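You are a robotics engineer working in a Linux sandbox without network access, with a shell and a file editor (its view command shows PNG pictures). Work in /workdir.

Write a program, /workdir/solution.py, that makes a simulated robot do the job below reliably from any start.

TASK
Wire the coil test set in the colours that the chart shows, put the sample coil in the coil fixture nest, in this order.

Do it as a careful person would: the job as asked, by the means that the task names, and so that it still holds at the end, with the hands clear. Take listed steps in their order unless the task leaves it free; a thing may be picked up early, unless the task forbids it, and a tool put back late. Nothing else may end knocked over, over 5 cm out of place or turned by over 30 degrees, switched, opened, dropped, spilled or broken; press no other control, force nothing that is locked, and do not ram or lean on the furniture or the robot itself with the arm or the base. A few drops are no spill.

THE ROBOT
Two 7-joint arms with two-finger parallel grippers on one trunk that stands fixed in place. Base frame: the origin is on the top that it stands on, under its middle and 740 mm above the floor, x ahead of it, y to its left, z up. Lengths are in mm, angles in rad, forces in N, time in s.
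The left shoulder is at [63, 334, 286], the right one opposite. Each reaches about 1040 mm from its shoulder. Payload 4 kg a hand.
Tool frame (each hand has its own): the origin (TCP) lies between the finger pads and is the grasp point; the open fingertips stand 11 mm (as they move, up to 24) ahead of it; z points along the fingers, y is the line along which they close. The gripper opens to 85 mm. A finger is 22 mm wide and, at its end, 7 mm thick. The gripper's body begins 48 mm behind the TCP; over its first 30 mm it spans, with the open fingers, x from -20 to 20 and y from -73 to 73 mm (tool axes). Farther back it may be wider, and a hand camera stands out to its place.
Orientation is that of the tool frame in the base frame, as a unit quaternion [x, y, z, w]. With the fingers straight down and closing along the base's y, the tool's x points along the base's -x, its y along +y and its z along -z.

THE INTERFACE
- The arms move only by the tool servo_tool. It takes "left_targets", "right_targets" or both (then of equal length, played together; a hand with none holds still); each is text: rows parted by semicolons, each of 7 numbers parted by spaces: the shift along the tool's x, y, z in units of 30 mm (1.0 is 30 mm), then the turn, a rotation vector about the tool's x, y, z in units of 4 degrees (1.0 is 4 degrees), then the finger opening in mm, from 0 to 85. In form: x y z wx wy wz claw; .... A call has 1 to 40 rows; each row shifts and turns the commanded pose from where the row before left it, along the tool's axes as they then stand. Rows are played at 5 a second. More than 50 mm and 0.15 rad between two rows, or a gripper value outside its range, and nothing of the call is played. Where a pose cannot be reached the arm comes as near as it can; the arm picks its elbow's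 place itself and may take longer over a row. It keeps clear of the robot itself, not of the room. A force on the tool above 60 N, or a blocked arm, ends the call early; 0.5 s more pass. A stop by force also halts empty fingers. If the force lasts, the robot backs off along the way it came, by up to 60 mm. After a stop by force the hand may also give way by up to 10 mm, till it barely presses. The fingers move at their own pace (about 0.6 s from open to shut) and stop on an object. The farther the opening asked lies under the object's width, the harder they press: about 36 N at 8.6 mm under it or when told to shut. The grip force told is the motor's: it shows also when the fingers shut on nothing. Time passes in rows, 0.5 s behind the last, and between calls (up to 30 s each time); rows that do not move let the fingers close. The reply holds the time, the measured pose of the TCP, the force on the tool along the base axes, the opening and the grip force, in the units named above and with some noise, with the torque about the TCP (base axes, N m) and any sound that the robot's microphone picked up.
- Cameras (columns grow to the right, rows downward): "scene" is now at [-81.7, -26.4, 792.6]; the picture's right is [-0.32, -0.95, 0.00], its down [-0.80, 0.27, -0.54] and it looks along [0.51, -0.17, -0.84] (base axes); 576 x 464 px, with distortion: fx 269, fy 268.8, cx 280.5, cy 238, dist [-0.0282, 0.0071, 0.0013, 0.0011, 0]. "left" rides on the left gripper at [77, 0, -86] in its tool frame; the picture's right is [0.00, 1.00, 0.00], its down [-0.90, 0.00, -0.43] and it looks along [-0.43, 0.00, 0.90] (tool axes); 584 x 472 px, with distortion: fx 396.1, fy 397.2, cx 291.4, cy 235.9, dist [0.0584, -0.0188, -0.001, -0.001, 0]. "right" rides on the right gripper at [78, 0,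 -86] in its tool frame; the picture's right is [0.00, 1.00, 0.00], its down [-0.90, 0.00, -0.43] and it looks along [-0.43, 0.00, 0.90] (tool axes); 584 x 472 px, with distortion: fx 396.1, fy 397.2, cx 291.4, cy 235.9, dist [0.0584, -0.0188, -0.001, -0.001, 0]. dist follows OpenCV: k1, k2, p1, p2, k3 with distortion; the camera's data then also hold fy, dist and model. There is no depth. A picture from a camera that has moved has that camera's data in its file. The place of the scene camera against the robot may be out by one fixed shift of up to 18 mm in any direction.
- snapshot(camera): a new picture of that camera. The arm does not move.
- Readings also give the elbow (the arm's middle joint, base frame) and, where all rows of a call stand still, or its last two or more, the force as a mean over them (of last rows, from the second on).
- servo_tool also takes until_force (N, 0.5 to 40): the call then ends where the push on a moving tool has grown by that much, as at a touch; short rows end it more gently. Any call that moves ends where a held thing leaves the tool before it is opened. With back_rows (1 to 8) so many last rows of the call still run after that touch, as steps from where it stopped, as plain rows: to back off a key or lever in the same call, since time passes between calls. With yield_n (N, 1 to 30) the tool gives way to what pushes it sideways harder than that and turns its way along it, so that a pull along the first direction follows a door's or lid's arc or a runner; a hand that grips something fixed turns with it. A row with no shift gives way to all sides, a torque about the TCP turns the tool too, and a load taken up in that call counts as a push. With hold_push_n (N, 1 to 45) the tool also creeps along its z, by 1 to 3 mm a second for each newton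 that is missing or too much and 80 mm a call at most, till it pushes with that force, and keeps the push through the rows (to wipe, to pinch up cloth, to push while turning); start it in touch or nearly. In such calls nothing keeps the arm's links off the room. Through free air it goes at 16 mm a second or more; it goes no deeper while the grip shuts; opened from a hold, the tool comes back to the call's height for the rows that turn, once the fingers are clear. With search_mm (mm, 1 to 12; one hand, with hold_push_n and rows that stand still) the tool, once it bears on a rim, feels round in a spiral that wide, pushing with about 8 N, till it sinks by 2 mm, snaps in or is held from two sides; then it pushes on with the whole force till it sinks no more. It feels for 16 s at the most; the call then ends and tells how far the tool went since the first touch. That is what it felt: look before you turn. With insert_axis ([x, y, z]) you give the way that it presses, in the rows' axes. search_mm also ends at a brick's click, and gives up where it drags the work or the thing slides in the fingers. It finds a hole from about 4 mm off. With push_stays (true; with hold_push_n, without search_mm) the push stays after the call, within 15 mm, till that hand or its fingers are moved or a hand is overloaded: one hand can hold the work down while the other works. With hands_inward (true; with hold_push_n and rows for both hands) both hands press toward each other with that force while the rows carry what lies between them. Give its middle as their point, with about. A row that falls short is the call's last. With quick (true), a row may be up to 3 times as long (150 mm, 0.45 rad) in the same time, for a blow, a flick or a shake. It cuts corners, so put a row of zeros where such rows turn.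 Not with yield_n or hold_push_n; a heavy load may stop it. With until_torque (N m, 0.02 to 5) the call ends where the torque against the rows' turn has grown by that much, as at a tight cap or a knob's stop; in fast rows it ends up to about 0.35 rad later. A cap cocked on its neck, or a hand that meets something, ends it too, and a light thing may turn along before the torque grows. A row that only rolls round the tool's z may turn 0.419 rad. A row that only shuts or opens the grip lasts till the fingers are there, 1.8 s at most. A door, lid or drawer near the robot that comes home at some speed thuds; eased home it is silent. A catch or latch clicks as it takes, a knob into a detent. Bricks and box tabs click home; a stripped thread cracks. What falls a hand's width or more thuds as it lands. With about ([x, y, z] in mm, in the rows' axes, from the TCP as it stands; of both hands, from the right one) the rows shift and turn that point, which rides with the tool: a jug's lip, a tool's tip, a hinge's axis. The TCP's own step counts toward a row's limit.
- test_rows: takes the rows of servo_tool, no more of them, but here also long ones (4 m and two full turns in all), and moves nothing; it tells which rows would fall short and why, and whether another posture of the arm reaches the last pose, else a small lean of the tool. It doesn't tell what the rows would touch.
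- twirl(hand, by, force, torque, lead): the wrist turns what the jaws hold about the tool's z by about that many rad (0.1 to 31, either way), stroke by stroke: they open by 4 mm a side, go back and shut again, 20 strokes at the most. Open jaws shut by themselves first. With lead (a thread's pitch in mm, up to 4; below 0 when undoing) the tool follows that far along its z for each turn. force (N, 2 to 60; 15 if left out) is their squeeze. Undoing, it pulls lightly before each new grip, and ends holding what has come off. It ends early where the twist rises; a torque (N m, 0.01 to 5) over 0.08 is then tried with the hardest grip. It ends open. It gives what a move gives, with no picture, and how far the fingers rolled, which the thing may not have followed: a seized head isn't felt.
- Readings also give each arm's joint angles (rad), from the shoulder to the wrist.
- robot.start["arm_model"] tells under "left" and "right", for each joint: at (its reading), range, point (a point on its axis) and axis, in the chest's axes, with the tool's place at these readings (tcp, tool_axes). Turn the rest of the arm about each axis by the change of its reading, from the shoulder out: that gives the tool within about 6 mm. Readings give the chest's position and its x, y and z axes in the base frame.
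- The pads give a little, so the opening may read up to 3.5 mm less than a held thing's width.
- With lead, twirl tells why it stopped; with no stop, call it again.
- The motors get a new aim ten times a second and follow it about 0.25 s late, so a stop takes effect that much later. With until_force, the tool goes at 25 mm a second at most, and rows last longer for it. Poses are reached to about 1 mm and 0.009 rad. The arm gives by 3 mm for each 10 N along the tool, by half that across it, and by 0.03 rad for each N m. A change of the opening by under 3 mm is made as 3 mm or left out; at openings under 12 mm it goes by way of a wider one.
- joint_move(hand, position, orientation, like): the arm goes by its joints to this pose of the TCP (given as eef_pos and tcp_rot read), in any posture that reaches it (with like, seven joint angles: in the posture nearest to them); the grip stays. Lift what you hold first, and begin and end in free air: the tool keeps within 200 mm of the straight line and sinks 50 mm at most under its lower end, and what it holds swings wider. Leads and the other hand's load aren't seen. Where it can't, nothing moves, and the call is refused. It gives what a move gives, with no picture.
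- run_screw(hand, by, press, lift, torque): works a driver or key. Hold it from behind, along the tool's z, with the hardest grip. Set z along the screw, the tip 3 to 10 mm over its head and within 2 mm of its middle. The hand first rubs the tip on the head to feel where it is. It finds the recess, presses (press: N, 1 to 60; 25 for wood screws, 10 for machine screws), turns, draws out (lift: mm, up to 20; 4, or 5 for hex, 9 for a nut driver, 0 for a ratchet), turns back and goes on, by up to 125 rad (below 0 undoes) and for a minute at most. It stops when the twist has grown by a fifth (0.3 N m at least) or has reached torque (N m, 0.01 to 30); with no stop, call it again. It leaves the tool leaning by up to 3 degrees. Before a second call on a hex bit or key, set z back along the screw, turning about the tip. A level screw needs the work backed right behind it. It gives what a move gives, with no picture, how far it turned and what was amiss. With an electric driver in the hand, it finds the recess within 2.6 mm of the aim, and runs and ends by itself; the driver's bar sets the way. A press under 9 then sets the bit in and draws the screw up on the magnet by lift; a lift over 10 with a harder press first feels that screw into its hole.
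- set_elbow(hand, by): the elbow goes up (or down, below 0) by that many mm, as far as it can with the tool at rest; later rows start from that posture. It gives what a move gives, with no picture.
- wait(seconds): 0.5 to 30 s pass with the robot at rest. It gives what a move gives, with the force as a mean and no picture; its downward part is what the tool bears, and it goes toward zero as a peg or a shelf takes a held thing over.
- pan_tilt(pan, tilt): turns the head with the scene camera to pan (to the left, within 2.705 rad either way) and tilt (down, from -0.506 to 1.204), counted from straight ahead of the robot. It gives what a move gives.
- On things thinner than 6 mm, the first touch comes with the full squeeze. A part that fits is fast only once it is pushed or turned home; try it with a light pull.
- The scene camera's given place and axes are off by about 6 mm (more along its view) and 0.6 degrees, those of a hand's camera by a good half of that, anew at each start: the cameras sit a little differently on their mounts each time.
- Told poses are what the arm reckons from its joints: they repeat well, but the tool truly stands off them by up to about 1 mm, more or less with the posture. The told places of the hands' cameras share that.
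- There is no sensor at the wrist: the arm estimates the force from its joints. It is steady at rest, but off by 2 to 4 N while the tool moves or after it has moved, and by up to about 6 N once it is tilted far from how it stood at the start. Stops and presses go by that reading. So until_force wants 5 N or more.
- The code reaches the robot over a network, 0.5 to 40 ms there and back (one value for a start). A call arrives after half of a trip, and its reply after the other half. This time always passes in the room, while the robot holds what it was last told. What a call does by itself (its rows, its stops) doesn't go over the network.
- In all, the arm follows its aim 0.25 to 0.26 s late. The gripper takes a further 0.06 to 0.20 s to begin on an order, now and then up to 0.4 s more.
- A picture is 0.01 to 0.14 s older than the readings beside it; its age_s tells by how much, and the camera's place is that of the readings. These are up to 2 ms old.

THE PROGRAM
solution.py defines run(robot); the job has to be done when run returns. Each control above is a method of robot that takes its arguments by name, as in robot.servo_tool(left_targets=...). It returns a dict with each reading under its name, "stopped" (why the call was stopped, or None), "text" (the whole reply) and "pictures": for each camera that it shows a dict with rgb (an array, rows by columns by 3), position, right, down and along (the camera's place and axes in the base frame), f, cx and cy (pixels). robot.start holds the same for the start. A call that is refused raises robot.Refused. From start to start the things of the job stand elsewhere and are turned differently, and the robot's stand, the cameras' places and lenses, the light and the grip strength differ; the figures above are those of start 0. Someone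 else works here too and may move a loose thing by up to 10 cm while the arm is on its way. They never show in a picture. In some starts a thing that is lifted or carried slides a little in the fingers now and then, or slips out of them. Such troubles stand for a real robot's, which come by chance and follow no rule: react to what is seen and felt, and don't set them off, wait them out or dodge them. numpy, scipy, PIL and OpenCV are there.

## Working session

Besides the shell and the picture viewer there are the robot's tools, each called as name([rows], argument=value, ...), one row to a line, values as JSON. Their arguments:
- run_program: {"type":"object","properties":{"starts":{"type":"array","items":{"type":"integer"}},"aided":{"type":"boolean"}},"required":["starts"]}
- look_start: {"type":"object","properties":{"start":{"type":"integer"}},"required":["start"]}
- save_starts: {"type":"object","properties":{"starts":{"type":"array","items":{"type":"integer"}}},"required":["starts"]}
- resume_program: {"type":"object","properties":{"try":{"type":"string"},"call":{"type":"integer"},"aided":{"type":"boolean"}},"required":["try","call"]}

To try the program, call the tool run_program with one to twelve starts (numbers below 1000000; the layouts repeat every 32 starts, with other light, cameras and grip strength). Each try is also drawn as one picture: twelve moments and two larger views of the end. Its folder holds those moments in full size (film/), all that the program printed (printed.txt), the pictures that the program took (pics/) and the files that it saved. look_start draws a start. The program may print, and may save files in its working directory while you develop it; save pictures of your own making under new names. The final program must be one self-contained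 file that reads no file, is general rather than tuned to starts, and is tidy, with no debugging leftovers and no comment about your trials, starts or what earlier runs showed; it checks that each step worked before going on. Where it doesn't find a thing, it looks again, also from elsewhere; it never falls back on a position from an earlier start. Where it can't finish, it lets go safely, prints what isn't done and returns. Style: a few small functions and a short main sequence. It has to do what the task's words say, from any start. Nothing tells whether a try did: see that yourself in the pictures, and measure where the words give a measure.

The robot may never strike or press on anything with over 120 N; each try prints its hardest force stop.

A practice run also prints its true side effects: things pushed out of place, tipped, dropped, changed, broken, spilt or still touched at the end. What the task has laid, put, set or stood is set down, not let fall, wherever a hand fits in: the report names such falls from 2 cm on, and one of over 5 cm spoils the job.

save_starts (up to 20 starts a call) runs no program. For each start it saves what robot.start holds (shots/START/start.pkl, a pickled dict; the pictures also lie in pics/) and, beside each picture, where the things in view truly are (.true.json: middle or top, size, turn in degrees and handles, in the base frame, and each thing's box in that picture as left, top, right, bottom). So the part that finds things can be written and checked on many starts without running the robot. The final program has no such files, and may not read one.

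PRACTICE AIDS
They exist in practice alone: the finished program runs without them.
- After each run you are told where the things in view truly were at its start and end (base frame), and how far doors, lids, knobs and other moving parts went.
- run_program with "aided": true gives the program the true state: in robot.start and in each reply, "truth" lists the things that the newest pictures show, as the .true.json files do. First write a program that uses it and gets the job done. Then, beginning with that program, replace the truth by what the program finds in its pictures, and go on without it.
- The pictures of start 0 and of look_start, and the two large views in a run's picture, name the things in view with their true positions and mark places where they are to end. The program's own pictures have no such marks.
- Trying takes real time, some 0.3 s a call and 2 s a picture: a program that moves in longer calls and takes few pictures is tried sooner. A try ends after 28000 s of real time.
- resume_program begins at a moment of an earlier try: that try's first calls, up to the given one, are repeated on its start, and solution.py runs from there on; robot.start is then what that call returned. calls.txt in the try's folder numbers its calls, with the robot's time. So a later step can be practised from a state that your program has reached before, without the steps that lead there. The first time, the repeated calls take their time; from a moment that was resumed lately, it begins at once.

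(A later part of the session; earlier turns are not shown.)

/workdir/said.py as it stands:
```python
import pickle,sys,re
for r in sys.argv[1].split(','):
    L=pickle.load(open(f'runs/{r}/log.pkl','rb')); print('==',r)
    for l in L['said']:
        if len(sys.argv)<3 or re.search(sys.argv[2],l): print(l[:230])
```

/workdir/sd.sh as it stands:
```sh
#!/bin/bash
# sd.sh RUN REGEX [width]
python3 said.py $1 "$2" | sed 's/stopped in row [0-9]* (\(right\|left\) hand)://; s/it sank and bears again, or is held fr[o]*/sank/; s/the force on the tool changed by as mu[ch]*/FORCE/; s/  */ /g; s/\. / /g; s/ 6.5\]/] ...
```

run_program(starts=[33,34,35,36,37,38,39,41,43,47,51,62], aided=true)

```text
start 33: the program ran to its end; ended at 1286 s after 581 calls; force stops 0; side effects: none; picture: runs/015_start33/film.png
truly, at the start (base frame, mm): red lead middle [666.0, 255.0, 2.0]; red plug middle [926.0, 194.0, 7.0], turned -102.0 degrees; red plug middle [409.0, 324.0, 7.0], turned 77.0 degrees; black lead middle [526.0, 326.0, 2.0]; black plug middle [792.0, 302.0, 7.0], turned -95.0 degrees; black plug middle [260.0, 349.0, 7.0], turned 85.0 degrees; yellow lead middle [606.0, 253.0, 3.0]; yellow plug middle [868.0, 277.0, 7.0], turned -98.0 degrees; yellow plug middle [343.0, 244.0, 7.0], turned 82.0 degrees; green lead middle [474.0, 180.0, 2.0]; green plug middle [738.0, 145.0, 7.0], turned -93.0 degrees; green plug middle [209.0, 211.0, 7.0], turned 83.0 degrees; blue lead middle [547.0, 162.0, 3.0]; blue plug middle [806.0, 194.0, 7.0], turned -101.0 degrees; blue plug middle [287.0, 133.0, 7.0], turned 84.0 degrees; sample coil middle [175.0, 266.0, 21.0], turned -158.0 degrees
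truly, at the end (base frame, mm): red lead middle [747.0, 253.0, 13.0]; red plug middle [685.0, 113.0, 30.0], turned 180.0 degrees; black lead middle [698.0, 233.0, 13.0]; black plug middle [845.0, 113.0, 30.0], turned -180.0 degrees; black plug middle [539.0, 113.0, 30.0], turned 180.0 degrees; yellow lead middle [557.0, 252.0, 11.0]; yellow plug middle [635.0, 113.0, 30.0], turned 180.0 degrees; yellow plug middle [493.0, 113.0, 30.0], turned -180.0 degrees; green lead middle [392.0, 245.0, 10.0]; green plug middle [447.0, 113.0, 30.0], turned 180.0 degrees; green plug middle [305.0, 113.0, 30.0], turned -180.0 degrees; blue lead middle [340.0, 250.0, 13.0]; blue plug middle [401.0, 113.0, 30.0], turned -180.0 degrees; blue plug middle [255.0, 113.0, 30.0], turned 180.0 degrees; sample coil middle [471.0, 47.0, 83.0], turned -91.0 degrees; coil fixture nest top [470.0, 45.0, 62.0], turned 180.0 degrees
The test set is wired and the coil is in its nest.

start 34: the program ran to its end; ended at 1321 s after 588 calls; force stops 0; side effects: none; picture: runs/015_start34/film.png
truly, at the start (base frame, mm): red lead middle [495.0, -336.0, 2.0]; red plug middle [229.0, -353.0, 7.0], turned 94.0 degrees; red plug middle [762.0, -320.0, 7.0], turned -87.0 degrees; black lead middle [548.0, -186.0, 3.0]; black plug middle [282.0, -199.0, 7.0], turned 91.0 degrees; black plug middle [814.0, -167.0, 7.0], turned -87.0 degrees; yellow lead middle [545.0, -257.0, 2.0]; yellow plug middle [278.0, -268.0, 7.0], turned 92.0 degrees; yellow plug middle [812.0, -247.0, 7.0], turned -88.0 degrees; green lead middle [514.0, -128.0, 2.0]; green plug middle [248.0, -122.0, 7.0], turned 89.0 degrees; green plug middle [781.0, -134.0, 7.0], turned -91.0 degrees; blue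 lead middle [428.0, -187.0, 4.0]; blue plug middle [161.0, -192.0, 7.0], turned 91.0 degrees; blue plug middle [692.0, -206.0, 7.0], turned -103.0 degrees; sample coil middle [1000.0, -73.0, 21.0], turned 154.0 degrees
truly, at the end (base frame, mm): red lead middle [250.0, -253.0, 11.0]; red plug middle [205.0, -113.0, 30.0], turned 0.0 degrees; red plug middle [315.0, -113.0, 30.0], turned 0.0 degrees; black lead middle [332.0, -225.0, 17.0]; black plug middle [155.0, -113.0, 30.0], turned 0.0 degrees; black plug middle [461.0, -113.0, 30.0], turned 0.0 degrees; yellow lead middle [424.0, -239.0, 17.0]; yellow plug middle [365.0, -113.0, 30.0], turned 0.0 degrees; yellow plug middle [507.0, -113.0, 30.0], turned 0.0 degrees; green lead middle [583.0, -227.0, 10.0]; green plug middle [553.0, -113.0, 30.0], turned -1.0 degrees; green plug middle [695.0, -113.0, 30.0], turned 0.0 degrees; blue lead middle [592.0, -196.0, 17.0]; blue plug middle [599.0, -113.0, 30.0], turned 0.0 degrees; blue plug middle [745.0, -113.0, 30.0], turned -1.0 degrees; sample coil middle [1000.0, -73.0, 21.0], turned 154.0 degrees
Not done: the coil isn't in its nest

start 35: the program ran to its end; ended at 1105 s after 508 calls; force stops 0; side effects: none; picture: runs/015_start35/film.png
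truly, at the start (base frame, mm): red lead middle [482.0, -332.0, 2.0]; red plug middle [215.0, -342.0, 7.0], turned 92.0 degrees; red plug middle [749.0, -322.0, 7.0], turned -88.0 degrees; black lead middle [469.0, -291.0, 2.0]; black plug middle [202.0, -301.0, 7.0], turned 92.0 degrees; black plug middle [735.0, -282.0, 7.0], turned -88.0 degrees; yellow lead middle [434.0, -250.0, 2.0]; yellow plug middle [167.0, -250.0, 7.0], turned 90.0 degrees; yellow plug middle [701.0, -250.0, 7.0], turned -90.0 degrees; green lead middle [584.0, -171.0, 2.0]; green plug middle [322.0, -222.0, 7.0], turned 101.0 degrees; green plug middle [846.0, -119.0, 7.0], turned -79.0 degrees; blue lead middle [424.0, -164.0, 3.0]; blue plug middle [157.0, -163.0, 7.0], turned 90.0 degrees; blue plug middle [691.0, -173.0, 7.0], turned -96.0 degrees; sample coil middle [930.0, -184.0, 21.0], turned 61.0 degrees
truly, at the end (base frame, mm): red lead middle [254.0, -251.0, 12.0]; red plug middle [205.0, -113.0, 30.0], turned 0.0 degrees; red plug middle [315.0, -113.0, 30.0], turned 0.0 degrees; black lead middle [305.0, -235.0, 14.0]; black plug middle [155.0, -113.0, 30.0], turned 0.0 degrees; black plug middle [461.0, -113.0, 30.0], turned 0.0 degrees; yellow lead middle [425.0, -251.0, 11.0]; yellow plug middle [365.0, -113.0, 30.0], turned 0.0 degrees; yellow plug middle [507.0, -113.0, 30.0], turned 0.0 degrees; green lead middle [623.0, -156.0, 14.0]; green plug middle [553.0, -113.0, 30.0], turned -12.0 degrees; green plug middle [695.0, -113.0, 30.0], turned 0.0 degrees; blue lead middle [616.0, -229.0, 10.0]; blue plug middle [745.0, -113.0, 30.0], turned 0.0 degrees; sample coil middle [529.0, -45.0, 83.0], turned 92.0 degrees; coil fixture nest top [530.0, -45.0, 62.0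], turned 0.0 degrees
The test set is wired and the coil is in its nest.

start 36: the program ran to its end; ended at 1945 s after 834 calls; force stops 0; side effects: none; picture: runs/015_start36/film.png
truly, at the start (base frame, mm): red lead middle [645.0, 296.0, 2.0]; red plug middle [912.0, 284.0, 7.0], turned -93.0 degrees; red plug middle [379.0, 308.0, 7.0], turned 87.0 degrees; black lead middle [415.0, 161.0, 3.0]; black plug middle [678.0, 124.0, 7.0], turned -95.0 degrees; black plug middle [152.0, 166.0, 7.0], turned 97.0 degrees; yellow lead middle [603.0, 146.0, 3.0]; yellow plug middle [870.0, 158.0, 7.0], turned -88.0 degrees; yellow plug middle [337.0, 127.0, 7.0], turned 94.0 degrees; green lead middle [541.0, 243.0, 2.0]; green plug middle [808.0, 257.0, 7.0], turned -87.0 degrees; green plug middle [275.0, 230.0, 7.0], turned 93.0 degrees; blue lead middle [433.0, 150.0, 2.0]; blue plug middle [699.0, 168.0, 7.0], turned -86.0 degrees; blue plug middle [168.0, 128.0, 7.0], turned 94.0 degrees; sample coil middle [98.0, -4.0, 21.0], turned -117.0 degrees
truly, at the end (base frame, mm): red lead middle [733.0, 253.0, 13.0]; red plug middle [685.0, 113.0, 30.0], turned -180.0 degrees; black lead middle [672.0, 198.0, 13.0]; black plug middle [845.0, 113.0, 30.0], turned -179.0 degrees; black plug middle [538.0, 113.0, 30.0], turned -179.0 degrees; yellow lead middle [545.0, 202.0, 13.0]; yellow plug middle [635.0, 113.0, 30.0], turned 180.0 degrees; yellow plug middle [493.0, 113.0, 30.0], turned 180.0 degrees; green lead middle [427.0, 217.0, 11.0]; green plug middle [447.0, 113.0, 30.0], turned 180.0 degrees; green plug middle [305.0, 113.0, 30.0], turned 180.0 degrees; blue lead middle [415.0, 166.0, 24.0]; blue plug middle [401.0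, 113.0, 30.0], turned 179.0 degrees; blue plug middle [255.0, 113.0, 30.0], turned 179.0 degrees; sample coil middle [469.0, 44.0, 83.0], turned -86.0 degrees; coil fixture nest top [470.0, 45.0, 62.0], turned 180.0 degrees
The test set is wired and the coil is in its nest.

start 37: the program ran to its end; ended at 1226 s after 578 calls; force stops 0; side effects: none; picture: runs/015_start37/film.png
truly, at the start (base frame, mm): red lead middle [511.0, -350.0, 2.0]; red plug middle [244.0, -345.0, 7.0], turned 89.0 degrees; red plug middle [778.0, -354.0, 7.0], turned -91.0 degrees; black lead middle [571.0, -303.0, 2.0]; black plug middle [304.0, -294.0, 7.0], turned 88.0 degrees; black plug middle [837.0, -311.0, 7.0], turned -92.0 degrees; yellow lead middle [562.0, -230.0, 2.0]; yellow plug middle [295.0, -231.0, 7.0], turned 90.0 degrees; yellow plug middle [829.0, -228.0, 7.0], turned -89.0 degrees; green lead middle [436.0, -219.0, 2.0]; green plug middle [169.0, -219.0, 7.0], turned 90.0 degrees; green plug middle [703.0, -219.0, 7.0], turned -90.0 degrees; blue lead middle [439.0, -183.0, 2.0]; blue plug middle [172.0, -184.0, 7.0], turned 90.0 degrees; blue plug middle [706.0, -182.0, 7.0], turned -90.0 degrees; sample coil middle [844.0, -181.0, 21.0], turned -171.0 degrees
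truly, at the end (base frame, mm): red lead middle [247.0, -250.0, 17.0]; red plug middle [205.0, -113.0, 30.0], turned 0.0 degrees; red plug middle [315.0, -113.0, 30.0], turned 0.0 degrees; black lead middle [308.0, -236.0, 17.0]; black plug middle [155.0, -113.0, 30.0], turned 0.0 degrees; black plug middle [461.0, -113.0, 30.0], turned 0.0 degrees; yellow lead middle [441.0, -252.0, 13.0]; yellow plug middle [365.0, -113.0, 30.0], turned 0.0 degrees; yellow plug middle [507.0, -113.0, 30.0], turned 0.0 degrees; green lead middle [554.0, -198.0, 19.0]; green plug middle [553.0, -113.0, 30.0], turned 0.0 degrees; green plug middle [695.0, -113.0, 30.0], turned 0.0 degrees; blue lead middle [649.0, -245.0, 10.0]; blue plug middle [599.0, -113.0, 30.0], turned 0.0 degrees; blue plug middle [745.0, -113.0, 30.0], turned 0.0 degrees; sample coil middle [529.0, -46.0, 83.0], turned -180.0 degrees
The test set is wired and the coil is in its nest.

start 38: the program ran to its end; ended at 1055 s after 487 calls; force stops 0; side effects: none; picture: runs/015_start38/film.png
truly, at the start (base frame, mm): red lead middle [420.0, -351.0, 2.0]; red plug middle [153.0, -354.0, 7.0], turned 91.0 degrees; red plug middle [687.0, -348.0, 7.0], turned -89.0 degrees; black lead middle [556.0, -288.0, 2.0]; black plug middle [289.0, -278.0, 7.0], turned 88.0 degrees; black plug middle [823.0, -298.0, 7.0], turned -92.0 degrees; yellow lead middle [569.0, -246.0, 2.0]; yellow plug middle [302.0, -238.0, 7.0], turned 88.0 degrees; green lead middle [550.0, -154.0, 2.0]; green plug middle [283.0, -158.0, 7.0], turned 91.0 degrees; green plug middle [817.0, -150.0, 7.0], turned -89.0 degrees; blue lead middle [559.0, -191.0, 2.0]; blue plug middle [292.0, -201.0, 7.0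], turned 92.0 degrees; blue plug middle [825.0, -182.0, 7.0], turned -88.0 degrees; sample coil middle [951.0, -128.0, 21.0], turned -66.0 degrees; coil fixture nest top [530.0, -45.0, 62.0], turned 0.0 degrees
truly, at the end (base frame, mm): red lead middle [250.0, -253.0, 13.0]; red plug middle [205.0, -113.0, 30.0], turned 0.0 degrees; red plug middle [315.0, -113.0, 30.0], turned 0.0 degrees; black lead middle [308.0, -235.0, 13.0]; black plug middle [155.0, -113.0, 30.0], turned 0.0 degrees; black plug middle [461.0, -113.0, 30.0], turned 0.0 degrees; yellow lead middle [440.0, -252.0, 11.0]; yellow plug middle [365.0, -113.0, 30.0], turned 0.0 degrees; yellow plug middle [507.0, -113.0, 30.0], turned 0.0 degrees; green lead middle [637.0, -165.0, 14.0]; green plug middle [553.0, -113.0, 30.0], turned 101.0 degrees; blue lead middle [636.0, -245.0, 10.0]; blue plug middle [599.0, -113.0, 30.0], turned 0.0 degrees; sample coil middle [529.0, -46.0, 83.0], turned -90.0 degrees; coil fixture nest top [530.0, -45.0, 62.0], turned 0.0 degrees; wiring chart middle [484.0, 214.0, 203.0], turned 0.0 degrees
The test set is wired and the coil is in its nest.

start 39: the program ran to its end; ended at 1717 s after 775 calls; force stops 0; side effects: none; picture: runs/015_start39/film.png
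truly, at the start (base frame, mm): red lead middle [485.0, -331.0, 2.0]; red plug middle [218.0, -347.0, 7.0], turned 93.0 degrees; red plug middle [752.0, -315.0, 7.0], turned -87.0 degrees; black lead middle [470.0, -285.0, 2.0]; black plug middle [203.0, -285.0, 7.0], turned 90.0 degrees; black plug middle [737.0, -285.0, 7.0], turned -90.0 degrees; yellow lead middle [470.0, -250.0, 2.0]; yellow plug middle [203.0, -250.0, 7.0], turned 90.0 degrees; yellow plug middle [737.0, -250.0, 7.0], turned -90.0 degrees; green lead middle [372.0, -206.0, 2.0]; green plug middle [107.0, -177.0, 7.0], turned 84.0 degrees; green plug middle [638.0, -235.0, 7.0], turned -96.0 degrees; blue lead middle [583.0, -176.0, 2.0]; blue plug middle [316.0, -172.0, 7.0], turned 89.0 degrees; blue plug middle [850.0, -180.0, 7.0], turned -91.0 degrees; sample coil middle [864.0, -137.0, 21.0], turned 82.0 degrees
truly, at the end (base frame, mm): red lead middle [209.0, -191.0, 16.0]; red plug middle [205.0, -113.0, 30.0], turned 0.0 degrees; red plug middle [315.0, -113.0, 30.0], turned 0.0 degrees; black lead middle [357.0, -180.0, 14.0]; black plug middle [155.0, -116.0, 30.0], turned -179.0 degrees; black plug middle [461.0, -113.0, 30.0], turned -1.0 degrees; yellow lead middle [479.0, -222.0, 17.0]; yellow plug middle [365.0, -113.0, 30.0], turned 0.0 degrees; yellow plug middle [507.0, -113.0, 30.0], turned 0.0 degrees; green lead middle [545.0, -192.0, 21.0]; green plug middle [553.0, -116.0, 30.0], turned 0.0 degrees; green plug middle [695.0, -113.0, 30.0], turned 0.0 degrees; blue lead middle [601.0, -184.0, 15.0]; blue plug middle [599.0, -113.0, 30.0], turned 0.0 degrees; blue plug middle [745.0, -113.0, 30.0], turned 180.0 degrees; sample coil middle [864.0, -137.0, 21.0],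 turned 82.0 degrees
Not done: 1 plugs aren't in their sockets, nor is the coil in its nest

start 41: the program ran to its end; ended at 1640 s after 755 calls; force stops 0; side effects: none; picture: runs/015_start41/film.png
truly, at the start (base frame, mm): red lead middle [580.0, -203.0, 3.0]; red plug middle [315.0, -187.0, 7.0], turned 81.0 degrees; red plug middle [847.0, -202.0, 7.0], turned -90.0 degrees; black lead middle [373.0, -195.0, 2.0]; black plug middle [111.0, -246.0, 7.0], turned 101.0 degrees; black plug middle [637.0, -154.0, 7.0], turned -84.0 degrees; yellow lead middle [485.0, -305.0, 2.0]; yellow plug middle [220.0, -271.0, 7.0], turned 81.0 degrees; yellow plug middle [750.0, -339.0, 7.0], turned -97.0 degrees; green lead middle [494.0, -233.0, 2.0]; green plug middle [227.0, -237.0, 7.0], turned 90.0 degrees; green plug middle [761.0, -236.0, 7.0], turned -91.0 degrees; blue lead middle [452.0, -141.0, 2.0]; blue plug middle [185.0, -136.0, 7.0], turned 89.0 degrees; blue plug middle [719.0, -145.0, 7.0], turned -91.0 degrees; sample coil middle [893.0, -47.0, 21.0], turned -48.0 degrees
truly, at the end (base frame, mm): red lead middle [277.0, -253.0, 12.0]; red plug middle [205.0, -113.0, 30.0], turned 0.0 degrees; red plug middle [315.0, -113.0, 30.0], turned 0.0 degrees; black lead middle [304.0, -234.0, 12.0]; black plug middle [155.0, -113.0, 30.0], turned 0.0 degrees; black plug middle [461.0, -113.0, 30.0], turned 0.0 degrees; yellow lead middle [496.0, -220.0, 14.0]; yellow plug middle [365.0, -113.0, 30.0], turned 0.0 degrees; yellow plug middle [507.0, -113.0, 30.0], turned 0.0 degrees; green lead middle [543.0, -207.0, 18.0]; green plug middle [553.0, -113.0, 30.0], turned 0.0 degrees; green plug middle [695.0, -114.0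, 30.0], turned 0.0 degrees; blue lead middle [605.0, -200.0, 15.0]; blue plug middle [599.0, -113.0, 30.0], turned 0.0 degrees; blue plug middle [745.0, -113.0, 30.0], turned 0.0 degrees; sample coil middle [530.0, -45.0, 83.0], turned 0.0 degrees
The test set is wired and the coil is in its nest.

start 43: the program ran to its end; ended at 1040 s after 475 calls; force stops 0; side effects: none; picture: runs/015_start43/film.png
truly, at the start (base frame, mm): red lead middle [475.0, -327.0, 2.0]; red plug middle [208.0, -337.0, 7.0], turned 92.0 degrees; red plug middle [741.0, -318.0, 7.0], turned -88.0 degrees; black lead middle [523.0, -290.0, 2.0]; black plug middle [256.0, -292.0, 7.0], turned 90.0 degrees; black plug middle [790.0, -288.0, 7.0], turned -90.0 degrees; yellow lead middle [573.0, -166.0, 2.0]; yellow plug middle [306.0, -161.0, 7.0], turned 89.0 degrees; yellow plug middle [840.0, -171.0, 7.0], turned -91.0 degrees; green lead middle [394.0, -229.0, 2.0]; green plug middle [128.0, -243.0, 7.0], turned 93.0 degrees; green plug middle [661.0, -216.0, 7.0], turned -87.0 degrees; blue lead middle [533.0, -124.0, 2.0]; blue plug middle [266.0, -126.0, 7.0], turned 90.0 degrees; blue plug middle [800.0, -122.0, 7.0], turned -90.0 degrees; sample coil middle [929.0, -236.0, 21.0], turned 4.0 degrees
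truly, at the end (base frame, mm): red lead middle [243.0, -250.0, 15.0]; red plug middle [205.0, -113.0, 30.0], turned 0.0 degrees; red plug middle [315.0, -113.0, 30.0], turned 0.0 degrees; black lead middle [311.0, -235.0, 12.0]; black plug middle [155.0, -113.0, 30.0], turned 0.0 degrees; black plug middle [461.0, -113.0, 30.0], turned 0.0 degrees; yellow lead middle [476.0, -237.0, 13.0]; yellow plug middle [365.0, -113.0, 30.0], turned 0.0 degrees; yellow plug middle [507.0, -113.0, 30.0], turned 0.0 degrees; green lead middle [620.0, -249.0, 11.0]; green plug middle [553.0, -113.0, 30.0], turned 0.0 degrees; green plug middle [695.0, -113.0, 30.0], turned 0.0 degrees; blue lead middle [650.0, -249.0, 12.0]; blue plug middle [599.0, -113.0, 30.0], turned 0.0 degrees; blue plug middle [745.0, -113.0, 30.0], turned 0.0 degrees; sample coil middle [529.0, -46.0, 83.0], turned -1.0 degrees
The test set is wired and the coil is in its nest.

start 47: the program ran to its end; ended at 1505 s after 641 calls; force stops 0; side effects: none; picture: runs/015_start47/film.png
truly, at the start (base frame, mm): red lead middle [570.0, -307.0, 2.0]; red plug middle [305.0, -345.0, 7.0], turned 98.0 degrees; red plug middle [834.0, -266.0, 7.0], turned -81.0 degrees; black lead middle [396.0, -232.0, 3.0]; black plug middle [144.0, -169.0, 7.0], turned 95.0 degrees; black plug middle [650.0, -301.0, 10.0], turned -97.0 degrees; yellow lead middle [479.0, -300.0, 2.0]; yellow plug middle [215.0, -341.0, 7.0], turned 99.0 degrees; yellow plug middle [743.0, -260.0, 7.0], turned -83.0 degrees; green lead middle [373.0, -220.0, 3.0]; green plug middle [106.0, -230.0, 7.0], turned 91.0 degrees; green plug middle [639.0, -207.0, 7.0], turned -88.0 degrees; blue lead middle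 [352.0, -130.0, 2.0]; blue plug middle [85.0, -135.0, 7.0], turned 91.0 degrees; blue plug middle [619.0, -126.0, 7.0], turned -89.0 degrees; sample coil middle [835.0, -175.0, 21.0], turned -132.0 degrees
truly, at the end (base frame, mm): red lead middle [215.0, -208.0, 32.0]; red plug middle [205.0, -113.0, 30.0], turned 0.0 degrees; red plug middle [315.0, -113.0, 30.0], turned 0.0 degrees; black lead middle [286.0, -281.0, 10.0]; black plug middle [155.0, -113.0, 30.0], turned 0.0 degrees; black plug middle [334.0, -417.0, -116.0], turned 164.0 degrees; yellow lead middle [405.0, -219.0, 13.0]; yellow plug middle [365.0, -113.0, 30.0], turned 0.0 degrees; yellow plug middle [507.0, -113.0, 30.0], turned 0.0 degrees; green lead middle [584.0, -240.0, 11.0]; green plug middle [553.0, -114.0, 30.0], turned 0.0 degrees; green plug middle [695.0, -113.0, 30.0], turned 0.0 degrees; blue lead middle [625.0, -224.0, 14.0]; blue plug middle [599.0, -113.0, 30.0], turned -1.0 degrees; blue plug middle [745.0, -113.0, 30.0], turned 0.0 degrees; sample coil middle [835.0, -175.0, 21.0], turned -132.0 degrees
Not done: 1 plugs aren't in their sockets, nor is the coil in its nest

start 51: the program ran to its end; ended at 1263 s after 590 calls; force stops 0; side effects: none; picture: runs/015_start51/film.png
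truly, at the start (base frame, mm): red lead middle [382.0, -307.0, 2.0]; red plug middle [119.0, -263.0, 7.0], turned 84.0 degrees; red plug middle [645.0, -346.0, 7.0], turned -98.0 degrees; black lead middle [563.0, -178.0, 2.0]; black plug middle [297.0, -199.0, 7.0], turned 95.0 degrees; yellow lead middle [498.0, -304.0, 3.0]; yellow plug middle [233.0, -320.0, 7.0], turned 90.0 degrees; green lead middle [506.0, -264.0, 2.0]; green plug middle [239.0, -266.0, 7.0], turned 90.0 degrees; green plug middle [773.0, -262.0, 7.0], turned -90.0 degrees; blue lead middle [415.0, -133.0, 2.0]; blue plug middle [148.0, -126.0, 7.0], turned 89.0 degrees; blue plug middle [682.0, -140.0, 7.0], turned -91.0 degrees; sample coil middle [849.0, -264.0, 21.0], turned 146.0 degrees; coil fixture nest top [530.0, -45.0, 62.0], turned 0.0 degrees; wiring chart middle [486.0, 212.0, 203.0], turned 0.0 degrees
truly, at the end (base frame, mm): red lead middle [268.0, -253.0, 12.0]; red plug middle [205.0, -113.0, 30.0], turned 0.0 degrees; red plug middle [315.0, -113.0, 30.0], turned 0.0 degrees; black lead middle [356.0, -190.0, 13.0]; black plug middle [155.0, -113.0, 30.0], turned -1.0 degrees; black plug middle [461.0, -114.0, 30.0], turned 1.0 degrees; yellow lead middle [432.0, -253.0, 11.0]; yellow plug middle [365.0, -113.0, 30.0], turned 0.0 degrees; yellow plug middle [507.0, -113.0, 30.0], turned 0.0 degrees; green lead middle [549.0, -196.0, 23.0]; green plug middle [553.0, -113.0, 30.0], turned 0.0 degrees; green plug middle [695.0, -113.0, 30.0], turned -1.0 degrees; blue lead middle [602.0, -212.0, 25.0]; blue plug middle [599.0, -113.0, 30.0], turned 0.0 degrees; blue plug middle [745.0, -113.0, 30.0], turned 0.0 degrees; sample coil middle [530.0, -47.0, 83.0], turned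 179.0 degrees
The test set is wired and the coil is in its nest.

start 62: the program ran to its end; ended at 1034 s after 459 calls; force stops 0; side effects: none; picture: runs/015_start62/film.png
truly, at the start (base frame, mm): red lead middle [634.0, 199.0, 4.0]; red plug middle [891.0, 269.0, 7.0], turned -82.0 degrees; red plug middle [381.0, 112.0, 7.0], turned 111.0 degrees; black lead middle [472.0, 312.0, 2.0]; black plug middle [738.0, 301.0, 7.0], turned -92.0 degrees; black plug middle [205.0, 324.0, 7.0], turned 88.0 degrees; yellow lead middle [451.0, 146.0, 2.0]; yellow plug middle [718.0, 158.0, 7.0], turned -88.0 degrees; yellow plug middle [184.0, 135.0, 7.0], turned 92.0 degrees; green lead middle [507.0, 221.0, 3.0]; green plug middle [771.0, 202.0, 7.0], turned -105.0 degrees; green plug middle [240.0, 215.0, 7.0], turned 92.0 degrees; blue lead middle [532.0, 168.0, 2.0]; blue plug middle [798.0, 186.0, 7.0], turned -88.0 degrees; blue plug middle [266.0, 157.0, 7.0], turned 95.0 degrees; sample coil middle [175.0, 266.0, 21.0], turned -129.0 degrees
truly, at the end (base frame, mm): red plug middle [685.0, 113.0, 30.0], turned 180.0 degrees; black lead middle [695.0, 235.0, 14.0]; black plug middle [845.0, 113.0, 30.0], turned -180.0 degrees; black plug middle [539.0, 113.0, 30.0], turned 180.0 degrees; yellow lead middle [480.0, 165.0, 17.0]; yellow plug middle [493.0, 113.0, 30.0], turned -180.0 degrees; green lead middle [421.0, 236.0, 15.0]; green plug middle [447.0, 113.0, 30.0], turned 180.0 degrees; green plug middle [305.0, 113.0, 30.0], turned 179.0 degrees; blue lead middle [407.0, 205.0, 19.0]; blue plug middle [401.0, 113.0, 30.0], turned 179.0 degrees; blue plug middle [255.0, 115.0, 30.0], turned 179.0 degrees; sample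 coil middle [470.0, 45.0, 83.0], turned -90.0 degrees; coil fixture nest top [470.0, 45.0, 62.0], turned 180.0 degrees; wiring chart middle [530.0, -219.0, 203.0], turned 180.0 degrees
The test set is wired and the coil is in its nest.
```

```bash
cd /workdir; for s in 33 34 35 36 37 38 41 43 51 62; do ./sd.sh 015_start$s "press False|laid|no grip|not seen|carried False|cost inf|tug|rake|PULL|gaps|lowered|placed|likeness" 130 | sed 's/array(//g; s/\[t[0-9]* #/[#/' ; done | cut -c1-135
```

```text
== 015_start33
v40 tug yellow 102 [ 212 -226 0.] ([ 154.3, -221.2, 26.8]), [ 11.5, -149.2, 26.8]))
v40 tugged True [#146 w2.8 F[1, 1, 0] ]
v53 tug blue 105 [178 -40 0.] ([141.6, -74.3, 24.5]), [ 75.6, -135.5, 24.5]))
v53 tugged True [#205 w3.2 F[3, -1, 1] ]
v87 tug black 105 [ 47.7 -251.9 0 ] ([-148.1, -211.8, 24.5]), [-302.8, -171 , 24.5]))
v87 tugged True [#338 w3.2 F[0, 0, 1] ]
v112 PULLED 3 13.70 [#463 w13.2 F[2, 0, 2] heard: pop]
v118 gaps [0.0, 0.0, 0.0, inf, 0.0, 1.0, 0.0, 0.0, -1.0, 0.0]
v118 no grip [0.1 0.4 0.8] [#490 w0.0 F[0, 1, 1] ]
v118 no grip [0.3 0.2 0 ] [#497 w0.0 F[2, 3, 2] ]
v118 no grip [-0.2 -0.7 0.4] [#504 w0.0 F[1, 0, 2] ]
v133 gaps [0.0, 0.0, 0.0, 0.0, 1.0, 1.0, 0.0, 0.0, -1.0, 0.0]
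v135 coil likeness [(0.8, [ 303., -165., 0.])), (0.6, [ 304., -146., 62.])), (0.88, [ 306., -165., 0.])), (0.53,
v136 lowered [-1.3 -0.5 0.4] [#573 w35.2 F[3, 0, 2] FORCE ]
v138 coil likeness [(-0.03, [ 4.5, 28 , 0 ])), (0.71, [ 9.5, 54 , 62 ])), (0.12, [18.5, 61 , 0 ])), (0.61, array
v138 placed True [-0.1 -1.7 0 ]
== 015_start34
v24 tug blue 101 [-234 -86 0.] ([-136.1, -105.4, 24.5]), [ -38.2, -174.9, 24.5]))
v24 tugged True [#86 w4.3 F[1, 0, 1] ]
v53 tug green 105 [260 -34 0.] None
v53 rake ([200 , -26.4, 25.2]), [ 200 , -126.4, 25.2]))
v53 raked True [ 199.3 -126.4 25.1] [#206 w0.0 F[1, 4, -1] ]
v60 no grip [-10.5 -2.5 143.7] [#229 w84.8 F[0, 2, 0] ]
v81 tug black 105 [-122 -172 0.] ([ -72 , -173.2, 24.5]), [ 7.5, -215.3, 24.5]))
v81 tugged True [#314 w3.3 F[2, 2, 0] ]
v118 PULLED 8 14.30 [#479 w13.2 F[1, 3, 0] heard: pop]
v124 gaps [0.0, 0.0, 0.0, 0.0, 0.0, 1.0, 0.0, 1.0, inf, 1.0]
v124 no grip [ 0.3 0.6 -0 ] [#506 w0.0 F[0, 0, 1] ]
v124 no grip [-0.1 0.6 0.2] [#513 w0.0 F[1, 2, 1] ]
v124 no grip [-0.1 0.7 0.5] [#520 w0.0 F[2, 2, 1] ]
v143 gaps [0.0, 0.0, 0.0, 0.0, 0.0, 0.0, 0.0, 0.0, -1.0, 0.0]
v144 coil likeness [(0.9, [480., 29., 0.])), (0.54, [459., 27., 62.]))]
== 015_start35
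v74 PULLED 4 15.60 [#358 w13.3 F[1, 0, 1] heard: pop]
v80 gaps [0.0, 0.0, 0.0, 0.0, inf, 0.0, -1.0, 0.0, 0.0, 0.0]
v80 no grip [-0.3 -0.6 0.5] [#385 w0.0 F[0, -1, 0] ]
v80 no grip [-0.3 0.1 -0.4] [#392 w0.0 F[0, 0, 0] ]
v80 no grip [ 0.1 -0.1 -0 ] [#399 w0.0 F[1, 0, 2] ]
v83 tug black 102 [-46 -42 0.] ([-56.5, -92.9, 26.8]), [-137.8, -131.4, 26.8]))
v83 tugged True [#415 w2.7 F[-1, 0, 1] ]
v98 gaps [0.0, 0.0, 0.0, 0.0, 0.0, 0.0, 0.0, 0.0, 0.0, 0.0]
v100 coil likeness [(0.81, [409., -83., 0.])), (0.62, [401., -68., 62.])), (0.82, [406., -85., 0.])), (0.54, arr
v100 no grip [ 0.8 0.8 24.3] [#480 w52.4 F[-1, 0, 2] ]
v102 coil likeness [(0.98, [410.4, -54.8, 0 ])), (0.57, [406.4, -48.8, 62 ])), (0.87, [412.4, -56.8, 0 ])), (0.0
v102 placed False [ 404.5 -112.1 -62 ]
v103 lowered [-0.3 0.1 0.9] [#500 w33.8 F[-2, 2, 0] FORCE ]
v105 coil likeness [(-0.06, [ 2.2, 29 , 0 ])), (0.69, [ 8.2, 55 , 62 ])), (0.33, [-1.8, 70 , 0 ])), (0.64, array
v105 placed True [0.1 0.3 0 ]
== 015_start36
v48 tug yellow 102 [130 -36 0.] ([-34.7, -91.7, 24.5]), [ -59.9, -146.2, 24.5]))
v48 tugged True [#175 w2.5 F[-2, 1, 1] ]
v57 no grip [ 7.3 -4.6 -1.2] [#210 w15.1 F[-11, 5, 3] ]
v96 grasp red[-440.6 -185.3] h178 r0 s1.49 cost inf [#358 w85.1 F[-2, 1, -1] ]
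v103 tug black 105 [-210 -26 0.] ([ 53.8, -79.4, 26.8]), [173.5, -71.8, 26.8]))
v103 tugged True [#384 w3.1 F[-2, 1, 1] ]
v130 tug red 105 [-440 -186 0.] ([-392.1, -187.7, 26.8]), [-302.2, -189.9, 26.8]))
v130 tugged True [#496 w2.8 F[-1, -1, 0] ]
v145 PULLED 0 17.10 [#583 w13.2 F[-1, -1, 0] heard: pop]
v151 gaps [inf, 1.0, 1.0, 1.0, 0.0, 2.0, 1.0, 0.0, 0.0, 1.0]
v151 no grip [0 0.2 0.5] [#610 w0.0 F[-1, 0, 0] ]
v151 no grip [-0.4 0.4 -0.3] [#617 w0.0 F[-2, -1, -2] ]
v151 no grip [-0.5 0.3 0.4] [#624 w0.0 F[0, 0, -1] ]
v158 grasp black[-429.8 -49.5] h311 r0 s1.13 cost inf [#643 w85.1 F[0, 0, -1] ]
v165 grasp black[-438.2 -43.6] h326 r0 s1.11 cost inf [#660 w85.1 F[-1, -2, -1] ]
v170 tug black 87 [-444 -42 0.] ([-371.8, -92 , 26.8]), [-354.6, -210.8, 26.8]))
v170 tugged True [#678 w2.8 F[-2, -1, 0] ]
v185 gaps [1.0, 1.0, 1.0, 1.0, 0.0, 0.0, 1.0, 1.0, 0.0, 5.0]
v185 press False 11 [-0.6 11.5 0.6] [ -5.8 -48.1 2.1] [#759 w12.9 F[6, 48, 2] ]
v194 gaps [2.0, 1.0, 1.0, 1.0, 0.0, 1.0, 0.0, 1.0, 0.0, 0.0]
v195 coil likeness [(0.74, [370., 106., 0.])), (0.58, [370., 130., 62.]))]
v196 lowered [ 0 -0.3 -0.3] [#826 w34.7 F[-2, -1, 0] FORCE ]
v198 coil likeness [(-0.05, [-9.1, 35.5, 0 ])), (0.68, [-2.1, 54.5, 62 ])), (0.05, [-14.1, 71.5, 0 ])), (0.65, a
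v198 placed True [-0 1.4 0 ]
== 015_start37
v32 tug green 101 [-258 -116 0.] ([-109.5, -134.5, 24.5]), [ -22.5, -157.3, 24.5]))
v32 tugged True [#143 w3.2 F[1, -1, 2] ]
v35 tug green 52 [-168 -122 0.] ([ -31.8, -159.8, 26.8]), [ 20.5, -189.2, 26.8]))
v35 tugged True [#160 w3.2 F[1, -1, 2] ]
v38 tug green 103 [-108 -128 0.] ([ -2 , -187.8, 26.8]), [ 70.7, -240.8, 26.8]))
v38 tugged True [#177 w3.2 F[1, 1, 2] ]
v43 tug green 103 [ -22 -166 0.] ([ 75.2, -248.9, 26.8]), [ 134.6, -240.3, 26.8]))
v43 tugged True [#198 w3.2 F[0, -1, 1] ]
v68 carried False [-266.7 -125.7 201.9] [#313 w12.8 F[3, 0, -1] FORCE ]
v69 laid down [-240.3 -153.8 7.5] [#316 w12.8 F[0, 0, 2] ]
v96 PULLED 7 16.40 [#460 w12.8 F[0, 0, 2] heard: pop]
v102 gaps [1.0, 0.0, 0.0, 0.0, 0.0, 0.0, 0.0, inf, 0.0, 0.0]
v102 no grip [-0.4 0.2 -0.4] [#487 w0.0 F[1, -2, 4] ]
v102 no grip [-0.2 0.1 0.4] [#494 w0.0 F[0, -1, 3] ]
v102 no grip [0.2 0.4 0.5] [#501 w0.0 F[1, -1, 3] ]
v117 gaps [1.0, 0.0, 0.0, 0.0, 0.0, 1.0, 0.0, 0.0, 0.0, 0.0]
v119 coil likeness [(0.79, [321., -79., 0.])), (0.59, [324., -57., 62.])), (0.74, [323., -81., 0.])), (0.51, arr
v120 lowered [ 0.6 -0.1 0 ] [#570 w34.8 F[1, 1, 3] FORCE ]
v122 coil likeness [(-0.02, [-114.9, 90 , 0 ])), (0.74, [ 8.1, 55 , 62 ])), (0.34, [-0.9, 69 , 0 ])), (0.66, arr
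v122 placed True [ 0.4 -0.3 0 ]
== 015_start38
v102 PULLED 5 3.80 [#400 w13.3 F[4, 13, 2] ]
v108 gaps [0.0, 1.0, 0.0, 1.0, 0.0, 4.0, -1.0, 0.0, 0.0, 0.0]
v108 press False 12 [ 0.8 12.4 0.3] [ -0.6 -43.2 0.5] [#439 w12.9 F[0, -43, 0] ]
v117 gaps [0.0, 0.0, 0.0, 0.0, 0.0, 1.0, 0.0, 0.0, 0.0, 0.0]
v119 coil likeness [(0.8, [409., -28., 0.])), (0.54, [403., -11., 62.])), (0.93, [409., -29., 0.])), (0.56, arra
v120 lowered [ 0.6 -0.3 0.1] [#479 w34.8 F[0, -2, 4] FORCE ]
v122 coil likeness [(0.05, [-138.5, 20.5, 0 ])), (0.76, [-11.5, 51.5, 62 ])), (0.31, [-20.5, 67.5, 0 ])), (0.66,
v122 placed True [ 0.6 -0.9 0 ]
== 015_start41
v34 grasp yellow[-353.4 -151.9] h161 r0 s1.46 cost inf [#134 w85.1 F[-2, 0, -1] ]
v37 tug yellow 103 [-352 -152 0.] ([-299.3, -173.1, 25.9]), [-245.9, -200.5, 25.9]))
v37 tugged True [#148 w2.5 F[-2, 1, 2] ]
v48 carried False [ 328.1 -119.8 194.3] [#196 w12.9 F[1, 2, -5] FORCE ]
v49 laid down [ 231.1 -135.6 7.5] [#199 w12.9 F[-1, 2, 0] ]
v72 no grip [1.8 1.2 8.7] [#310 w25.5 F[-2, 1, 2] ]
v77 carried False [ -28.4 -129.6 88 ] [#332 w12.9 F[3, 3, -2] FORCE ]
v78 laid down [-122.4 -147.2 7.5] [#335 w12.9 F[-1, 1, 0] ]
v81 tug red 102 [-126 -150 0.] ([-147.4, -195.1, 24.5]), [-175.8, -248 , 24.5]))
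v81 tugged True [#352 w3.1 F[-1, 0, 0] ]
v90 tug black 105 [-410 -144 0.] ([-354.1, -132.9, 25.9]), [-238.6, -165.4, 25.9]))
v90 tugged True [#397 w2.8 F[-3, -1, 0] ]
v93 tug black 90 [-308 -184 0.] ([-264.2, -164.6, 26.8]), [-241.4, -77.5, 26.8]))
v93 tugged True [#413 w2.5 F[-1, 1, 1] ]
v96 tug black 105 [210 -50 0.] None
v96 rake ([163.8, -24.2, 25.2]), [ 163.8, -124.2, 25.2]))
v96 raked False [164.9 -25.2 57.8] [#427 w0.0 F[-1, 1, 4] ]
v119 tug black 105 [ 57.6 -49.8 0 ] ([-132.3, -110.7, 24.5]), [-188 , -132.9, 24.5]))
v119 tugged True [#503 w3.1 F[-2, 0, 0] ]
v129 tug black 105 [ 8 -72 0.] ([-114.8, -118.4, 26.8]), [-273.9, -135.3, 26.8]))
v129 tugged True [#537 w2.8 F[-2, 1, 0] ]
v134 not seen black[-146 -98] h52 r0 s0.90
v139 not seen black[-146 -98] h52 r0 s0.92
v148 not seen black[-386 -192] h119 r0 s0.90
v158 tug black 105 [-138 -85.6 0 ] ([-168.1, -125.5, 24.5]), [-182.5, -183.7, 24.5]))
v158 tugged True [#614 w3.1 F[-2, -1, 1] ]
v167 PULLED 6 3.20 [#668 w12.9 F[1, 19, 0] ]
v173 gaps [0.0, 0.0, 0.0, 0.0, 0.0, 0.0, 3.0, 0.0, 0.0, 0.0]
v173 press False 13 [-0.3 12.4 1 ] [ -0.8 -40.9 0.7] [#708 w12.9 F[-1, -40, 1] ]
v182 gaps [0.0, 0.0, 0.0, 0.0, 0.0, 0.0, 0.0, 0.0, 0.0, -1.0]
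v184 coil likeness [(0.76, [362., 59., 0.])), (0.59, [356., 72., 62.])), (0.83, [364., 54., 0.])), (0.53, 
v185 lowered [0.4 0.8 0.5] [#747 w34.7 F[0, 1, 1] FORCE ]
v187 coil likeness [(0.05, [-127.5, 19 , 0 ])), (0.78, [-0.5, 54 , 62 ])), (0.4, [-7.5, 68 , 0 ])), (0.75, array
v187 placed True [0.4 0.2 0 ]
== 015_start43
v38 tug blue 105 [268 -22 0.] None
v38 rake ([228 , -21.1, 25.2]), [ 228 , -121.1, 25.2]))
v38 raked True [ 227.4 -121 25.3] [#163 w0.0 F[1, 0, 0] ]
v54 tug blue 105 [-140.2 -37.5 0 ] ([-97.1, -62.7, 24.5]), [ -49.6, -139.2, 24.5]))
v54 tugged True [#221 w3.1 F[0, -2, 0] ]
v87 PULLED 3 7.90 [#388 w13.3 F[2, 2, 0] ]
v93 gaps [0.0, 0.0, 0.0, 9.0, 0.0, 1.0, 0.0, 0.0, 0.0, 0.0]
v93 press False 10 [ 0.3 11.9 0.2] [ -0.3 -43.4 3.1] [#425 w12.9 F[0, -45, 3] ]
v102 gaps [0.0, 0.0, 0.0, 1.0, 0.0, 1.0, 0.0, 0.0, 0.0, 0.0]
v104 coil likeness [(0.75, [ 401., -135., 0.])), (0.58, [ 399., -111., 62.])), (0.81, [ 401., -135., 0.])), (0.5
v105 lowered [-0.3 -0.7 0.6] [#467 w34.3 F[0, 0, 1] FORCE ]
v107 coil likeness [(0.17, [11.1, 36 , 0 ])), (0.81, [ 1.1, 52 , 62 ])), (0.31, [-7.9, 67 , 0 ])), (0.68, 
v107 placed True [ 0.7 -1.3 0 ]
== 015_start51
v28 carried False [ 328.6 -119.4 193.8] [#110 w13.2 F[-2, 0, -2] FORCE ]
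v29 laid down [ 112.5 -113.9 13.9] [#113 w13.2 F[0, 1, 2] FORCE ]
v58 carried False [-352.2 -118.7 130.7] [#255 w0.0 F[0, 0, -1] the held thing left the tool; the comma heard: thud]
v68 tug black 79 [-376 -134 0.] ([-308.8, -95.7, 26.8]), [-255.9, -67.3, 26.8]))
v68 tugged True [#299 w2.8 F[-1, -2, -1] ]
v77 tug red 105 [-400 -164 0.] ([-343.3, -170.4, 25.9]), [-283.7, -177.5, 25.9]))
v77 tugged True [#345 w2.8 F[-1, -2, 0] ]
v88 no grip [ -0.3 -0 144.3] [#391 w85.2 F[-2, 1, -2] ]
v91 tug red 102 [-368 -156 0.] ([-339.8, -227.6, 25.9]), [-293.6, -265.9, 25.9]))
v91 tugged True [#407 w2.8 F[-1, 0, -1] ]
v100 PULLED 3 3.70 [#457 w13.2 F[-1, 16, -1] ]
v106 gaps [1.0, 1.0, 0.0, 4.0, 2.0, 0.0, 0.0, 0.0, 0.0, -1.0]
v106 press False 10 [-0.6 11.5 0.4] [ -0.6 -44.9 3 ] [#494 w13.2 F[-1, -44, 3] ]
v115 gaps [1.0, 0.0, 0.0, 0.0, 2.0, 0.0, 0.0, 4.0, 0.0, -1.0]
v115 press False 13 [-0.7 11.4 -0.3] [ -3.1 -36.7 1.7] [#540 w12.8 F[0, 2, -2] the arm was blocked (hand on something ]
v124 gaps [0.0, 1.0, 0.0, 1.0, 1.0, 0.0, 0.0, 0.0, 0.0, -1.0]
v126 coil likeness [(0.77, [ 327., -163., 0.])), (0.37, [ 325., -139., 62.])), (0.86, [ 328., -165., 0.])), (0.5
v127 lowered [ 0.5 -0 0.8] [#581 w34.8 F[-1, 2, -1] FORCE ]
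v129 coil likeness [(-0.05, [ 8.3, 28 , 0 ])), (0.77, [ 8.3, 55 , 62 ])), (0.29, [-0.7, 65 , 0 ])), (0.71, array
v129 placed True [ 0.6 -1.1 0 ]
== 015_start62
v32 tug blue 100 [-234 -82 0.] ([-184.4, -88.5, 24.5]), [ -49.5, -174.5, 24.5]))
v32 tugged True [#132 w3.2 F[2, 1, 0] ]
v49 carried False [210.5 -46.1 88 ] [#208 w13.1 F[-3, -2, -1] FORCE ]
v50 laid down [193 -62.6 18.8] [#211 w13.1 F[0, 2, 2] FORCE ]
v55 tug yellow 6 [186 -82 0.] None
v55 rake None
v67 tug red 101 [ 34 -92 0.] ([ -44 , -153.9, 24.5]), [-198 , -197.3, 24.5]))
v67 tugged True [#298 w2.5 F[1, 1, -1] ]
v88 PULLED 2 0.30 [#416 w12.7 F[4, -17, 0] ]
v94 gaps [0.0, 0.0, 0.0, 1.0, 2.0, 1.0, 0.0, 1.0, 0.0, 2.0]
v96 coil likeness [(0.78, [ 308., -165., 0.])), (0.58, [ 308., -141., 62.])), (0.86, [ 308., -168., 0.])), (0.6,
v97 lowered [0.5 0 0.1] [#451 w34.8 F[2, 1, 2] FORCE ]
v99 coil likeness [(-0.05, [ 5.8, 33.5, 0 ])), (0.71, [10.8, 54.5, 62 ])), (0.19, [19.8, 66.5, 0 ])), (0.6, arra
v99 placed True [0.6 0.4 0 ]
```

```bash
cd /workdir; ./sd.sh 015_start39 "." 165 | sed 's/array(//g; s/\[t[0-9]* #/[#/; s/ | coil.*//' | grep -v -E "costs|carried True|press True|search .*sank|tugged True" | tail -n +2 | cut -c1-140 | awk 'NR>14' | head -90
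```

```text
v45 job 9 blue[322 -80] h0 r0 s1.41 2.36 False
v47 grasp blue[324 -80.2] h-1 r0 s1.53 cost 5.4 z26.0 open17 zaxis[ 77 -2 -64] held[-0.3 0 30 ] [#179 w85.2 F[0, 1, 0] ]
v50 survey loose blu(-204,-72) red(224,-216) red(-302,-248) blu(324,-80) bla(-318,-186) bla(210,-188) | in 3568
v50 job 7 blue[-204 -72] h180 r0 s1.50 0.01 True
v52 grasp blue[-203.7 -72.1] h179 r0 s1.55 cost 0.0 z27.2 open26 zaxis[-17 0 -98] held[-3.6 0 21.7] [#191 w85.2 F[1, 0, 0] ]
v56 survey loose blu(312,-104) red(-302,-250) red(224,-216) bla(-316,-186) bla(210,-186) | in 35678
v56 job 9 blue[ 312 -104] h352 r0 s1.43 0.15 False
v58 grasp blue[ 314.1 -104.6] h351 r0 s1.48 cost 0.1 z28.1 open26 zaxis[ 34 -5 -94] held[ 2.6 -0 24 ] [#224 w85.2 F[0, 0, 0] ]
v62 survey loose red(224,-216) red(-302,-250) bla(-318,-188) bla(210,-188) | in 356789
v62 job 1 red[-302 -250] h180 r0 s1.40 1.51 True
v64 grasp red[-299.8 -246.3] h182 r0 s1.50 cost 1.5 z28.1 open26 zaxis[-34 -2 -94] held[-2.6 0 24 ] [#253 w85.2 F[0, -1, 1] ]
v68 survey loose bla(-310,-186) red(-8,-206) bla(210,-188) | in 1356789
v68 job 2 red[ -8 -206] h337 r0 s1.06 0.45 False
v70 grasp red[ 9.1 -212.3 9.5] h337 r0 s1.52 cost inf [#282 w85.2 F[-2, 1, -1] ]
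v73 survey loose bla(212,-186) red(-8,-206) bla(-310,-184) | in 1356789
v73 job 2 red[ -8 -206] h337 r0 s1.11 0.76 False
v75 grasp red[ 8.9 -212.5 9.7] h336 r-1 s1.53 cost inf [#294 w85.2 F[0, 1, -1] ]
v78 survey loose bla(212,-188) bla(-310,-184) red(-8,-206) | in 1356789
v78 job 2 red[ -8 -206] h337 r0 s1.08 0.76 False
v78 tug red 99 [ -8 -206 0.] ([ -55.3, -190.2, 24.5]), [-128.7, -138.1, 24.5]))
v81 survey loose red(-40,-168) bla(-384,-190) bla(138,-184) | in 1356789
v81 job 2 red[ -40 -168] h29 r0 s1.43 1.33 False
v81 tug red 102 [ -40 -168 0.] ([ -83.9, -191.9, 24.5]), [-135.8, -221.9, 24.5]))
v84 survey loose red(-92,-198) bla(-384,-190) bla(138,-184) | in 1356789
v84 job 2 red[ -92 -198] h29 r0 s1.35 0.47 False
v86 grasp red[ -91.1 -198] h32 r0 s1.40 cost 0.5 z25.5 open26 zaxis[ 0 0 -100] held[-4 0 19.] [#340 w84.8 F[0, 2, 0] ]
v90 survey loose bla(-384,-190) bla(138,-184) | in 12356789
v90 job 0 black[-384 -190] h195 r0 s1.10 inf True
v90 tug black 105 [-384 -190 0.] ([-330.3, -170.9, 25.9]), [-246.6, -138 , 25.9]))
v93 survey loose bla(-298,-160) bla(176,-202) | in 12356789
v93 job 4 black[ 176 -202] h315 r0 s0.99 0.00 False
v95 grasp black[ 172.8 -202.2] h321 r0 s1.03 cost 0.0 z27.2 open26 zaxis[ 14 -11 -98] held[ 3.6 0 21.7] [#384 w84.8 F[-1, 1, -1] ]
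v99 survey loose bla(-304,-180) | in 123456789
v99 job 0 black[-304 -180] h225 r0 s1.12 2.82 False
v101 grasp black[-304 -179.1] h228 r0 s1.15 cost 2.8 z28.2 open26 zaxis[-33 -38 -87] held[-0.9 0 25.7] [#412 w85.2 F[1, 0, -1] ]
v105 survey loose | in 0123456789
v105 PULLED 6 14.70 [#453 w12.8 F[0, 3, -1] heard: pop]
v111 gaps [3.0, 0.0, 0.0, 1.0, 0.0, 1.0, 13.0, 0.0, 0.0, 0.0]
v111 press False 9 [0.2 9.4 0.5] [ 5.5 -45.1 -0.6] [#489 w12.8 F[6, -45, -1] ]
v111 press False 13 [ 0.5 12.1 2 ] [ 0.7 -40 0.5] [#510 w12.8 F[1, -39, 0] ]
v114 survey loose | in 0123456789
v120 gaps [3.0, 0.0, 0.0, 1.0, 0.0, 0.0, 2.0, 0.0, 0.0, 0.0]
v120 no grip [1.1 0.4 7.6] [#543 w26.4 F[0, 2, -1] ]
v120 no grip [-0.2 -0.1 -0 ] [#550 w18.4 F[0, 2, 2] ]
v120 no grip [-0.4 0.2 -0 ] [#557 w18.4 F[-2, 1, 0] ]
v130 survey loose | in 123456789
v130 job 0 None inf False
v130 tug black 19 [ -44.3 -101.1 0 ] None
v130 rake ([-62.5, -59 , 25.2]), [ -62.5, -159 , 25.2]))
v130 raked False [-62.1 -58.1 46.8] [#586 w0.0 F[0, 2, 6] ]
v133 survey loose bla(-370,-26) | in 123456789
v133 job 0 black[-370 -26] h97 r0 s0.90 inf False
v133 tug black 78 [-370 -26 0.] ([-332.2, -72.1, 25.9]), [-242.5, -151.8, 25.9]))
v133 tugged False [#602 w2.0 F[-4, 3, -3] FORCE ]
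v143 survey loose | in 123456789
v143 job 0 None inf False
v143 tug black 20 [ -51.3 -107.8 0 ] ([-64 , -62.8, 26.8]), [-123.4, -54.6, 26.8]))
v143 tugged False [#632 w2.0 F[1, 0, -2] FORCE ]
v153 survey loose | in 123456789
v153 job 0 None inf False
v153 tug black 19 [ -37 -100.8 0 ] None
v153 rake ([-60.8, -39.2, 25.2]), [ -60.8, -139.2, 25.2]))
v153 raked False [-59.6 -41.5 56.5] [#661 w0.0 F[-2, -4, 1] ]
v163 survey loose | in 123456789
v163 job 0 None inf False
v163 tug black 20 [ -34 -104.8 0 ] None
v163 rake ([-55.2, -53.1, 25.2]), [ -55.2, -153.1, 25.2]))
v163 raked False [-54.9 -53.5 51.6] [#691 w0.0 F[-1, -1, 3] ]
v173 survey loose | in 123456789
v173 job 0 None inf False
v173 tug black 19 [ -36.3 -100.5 0 ] None
v173 rake ([-60.8, -39.2, 25.2]), [ -60.8, -139.2, 25.2]))
v173 raked False [-60.7 -41.2 56.6] [#721 w0.0 F[-2, -2, 2] ]
v183 survey loose | in 123456789
v183 job 0 None inf False
v183 tug black 20 [ -41.3 -104.3 0 ] ([-64.3, -62.8, 26.8]), [-123.5, -53.2, 26.8]))
v183 tugged False [#752 w2.0 F[2, 2, -3] FORCE ]
v193 survey loose | in 123456789
v193 job 0 None inf False
```

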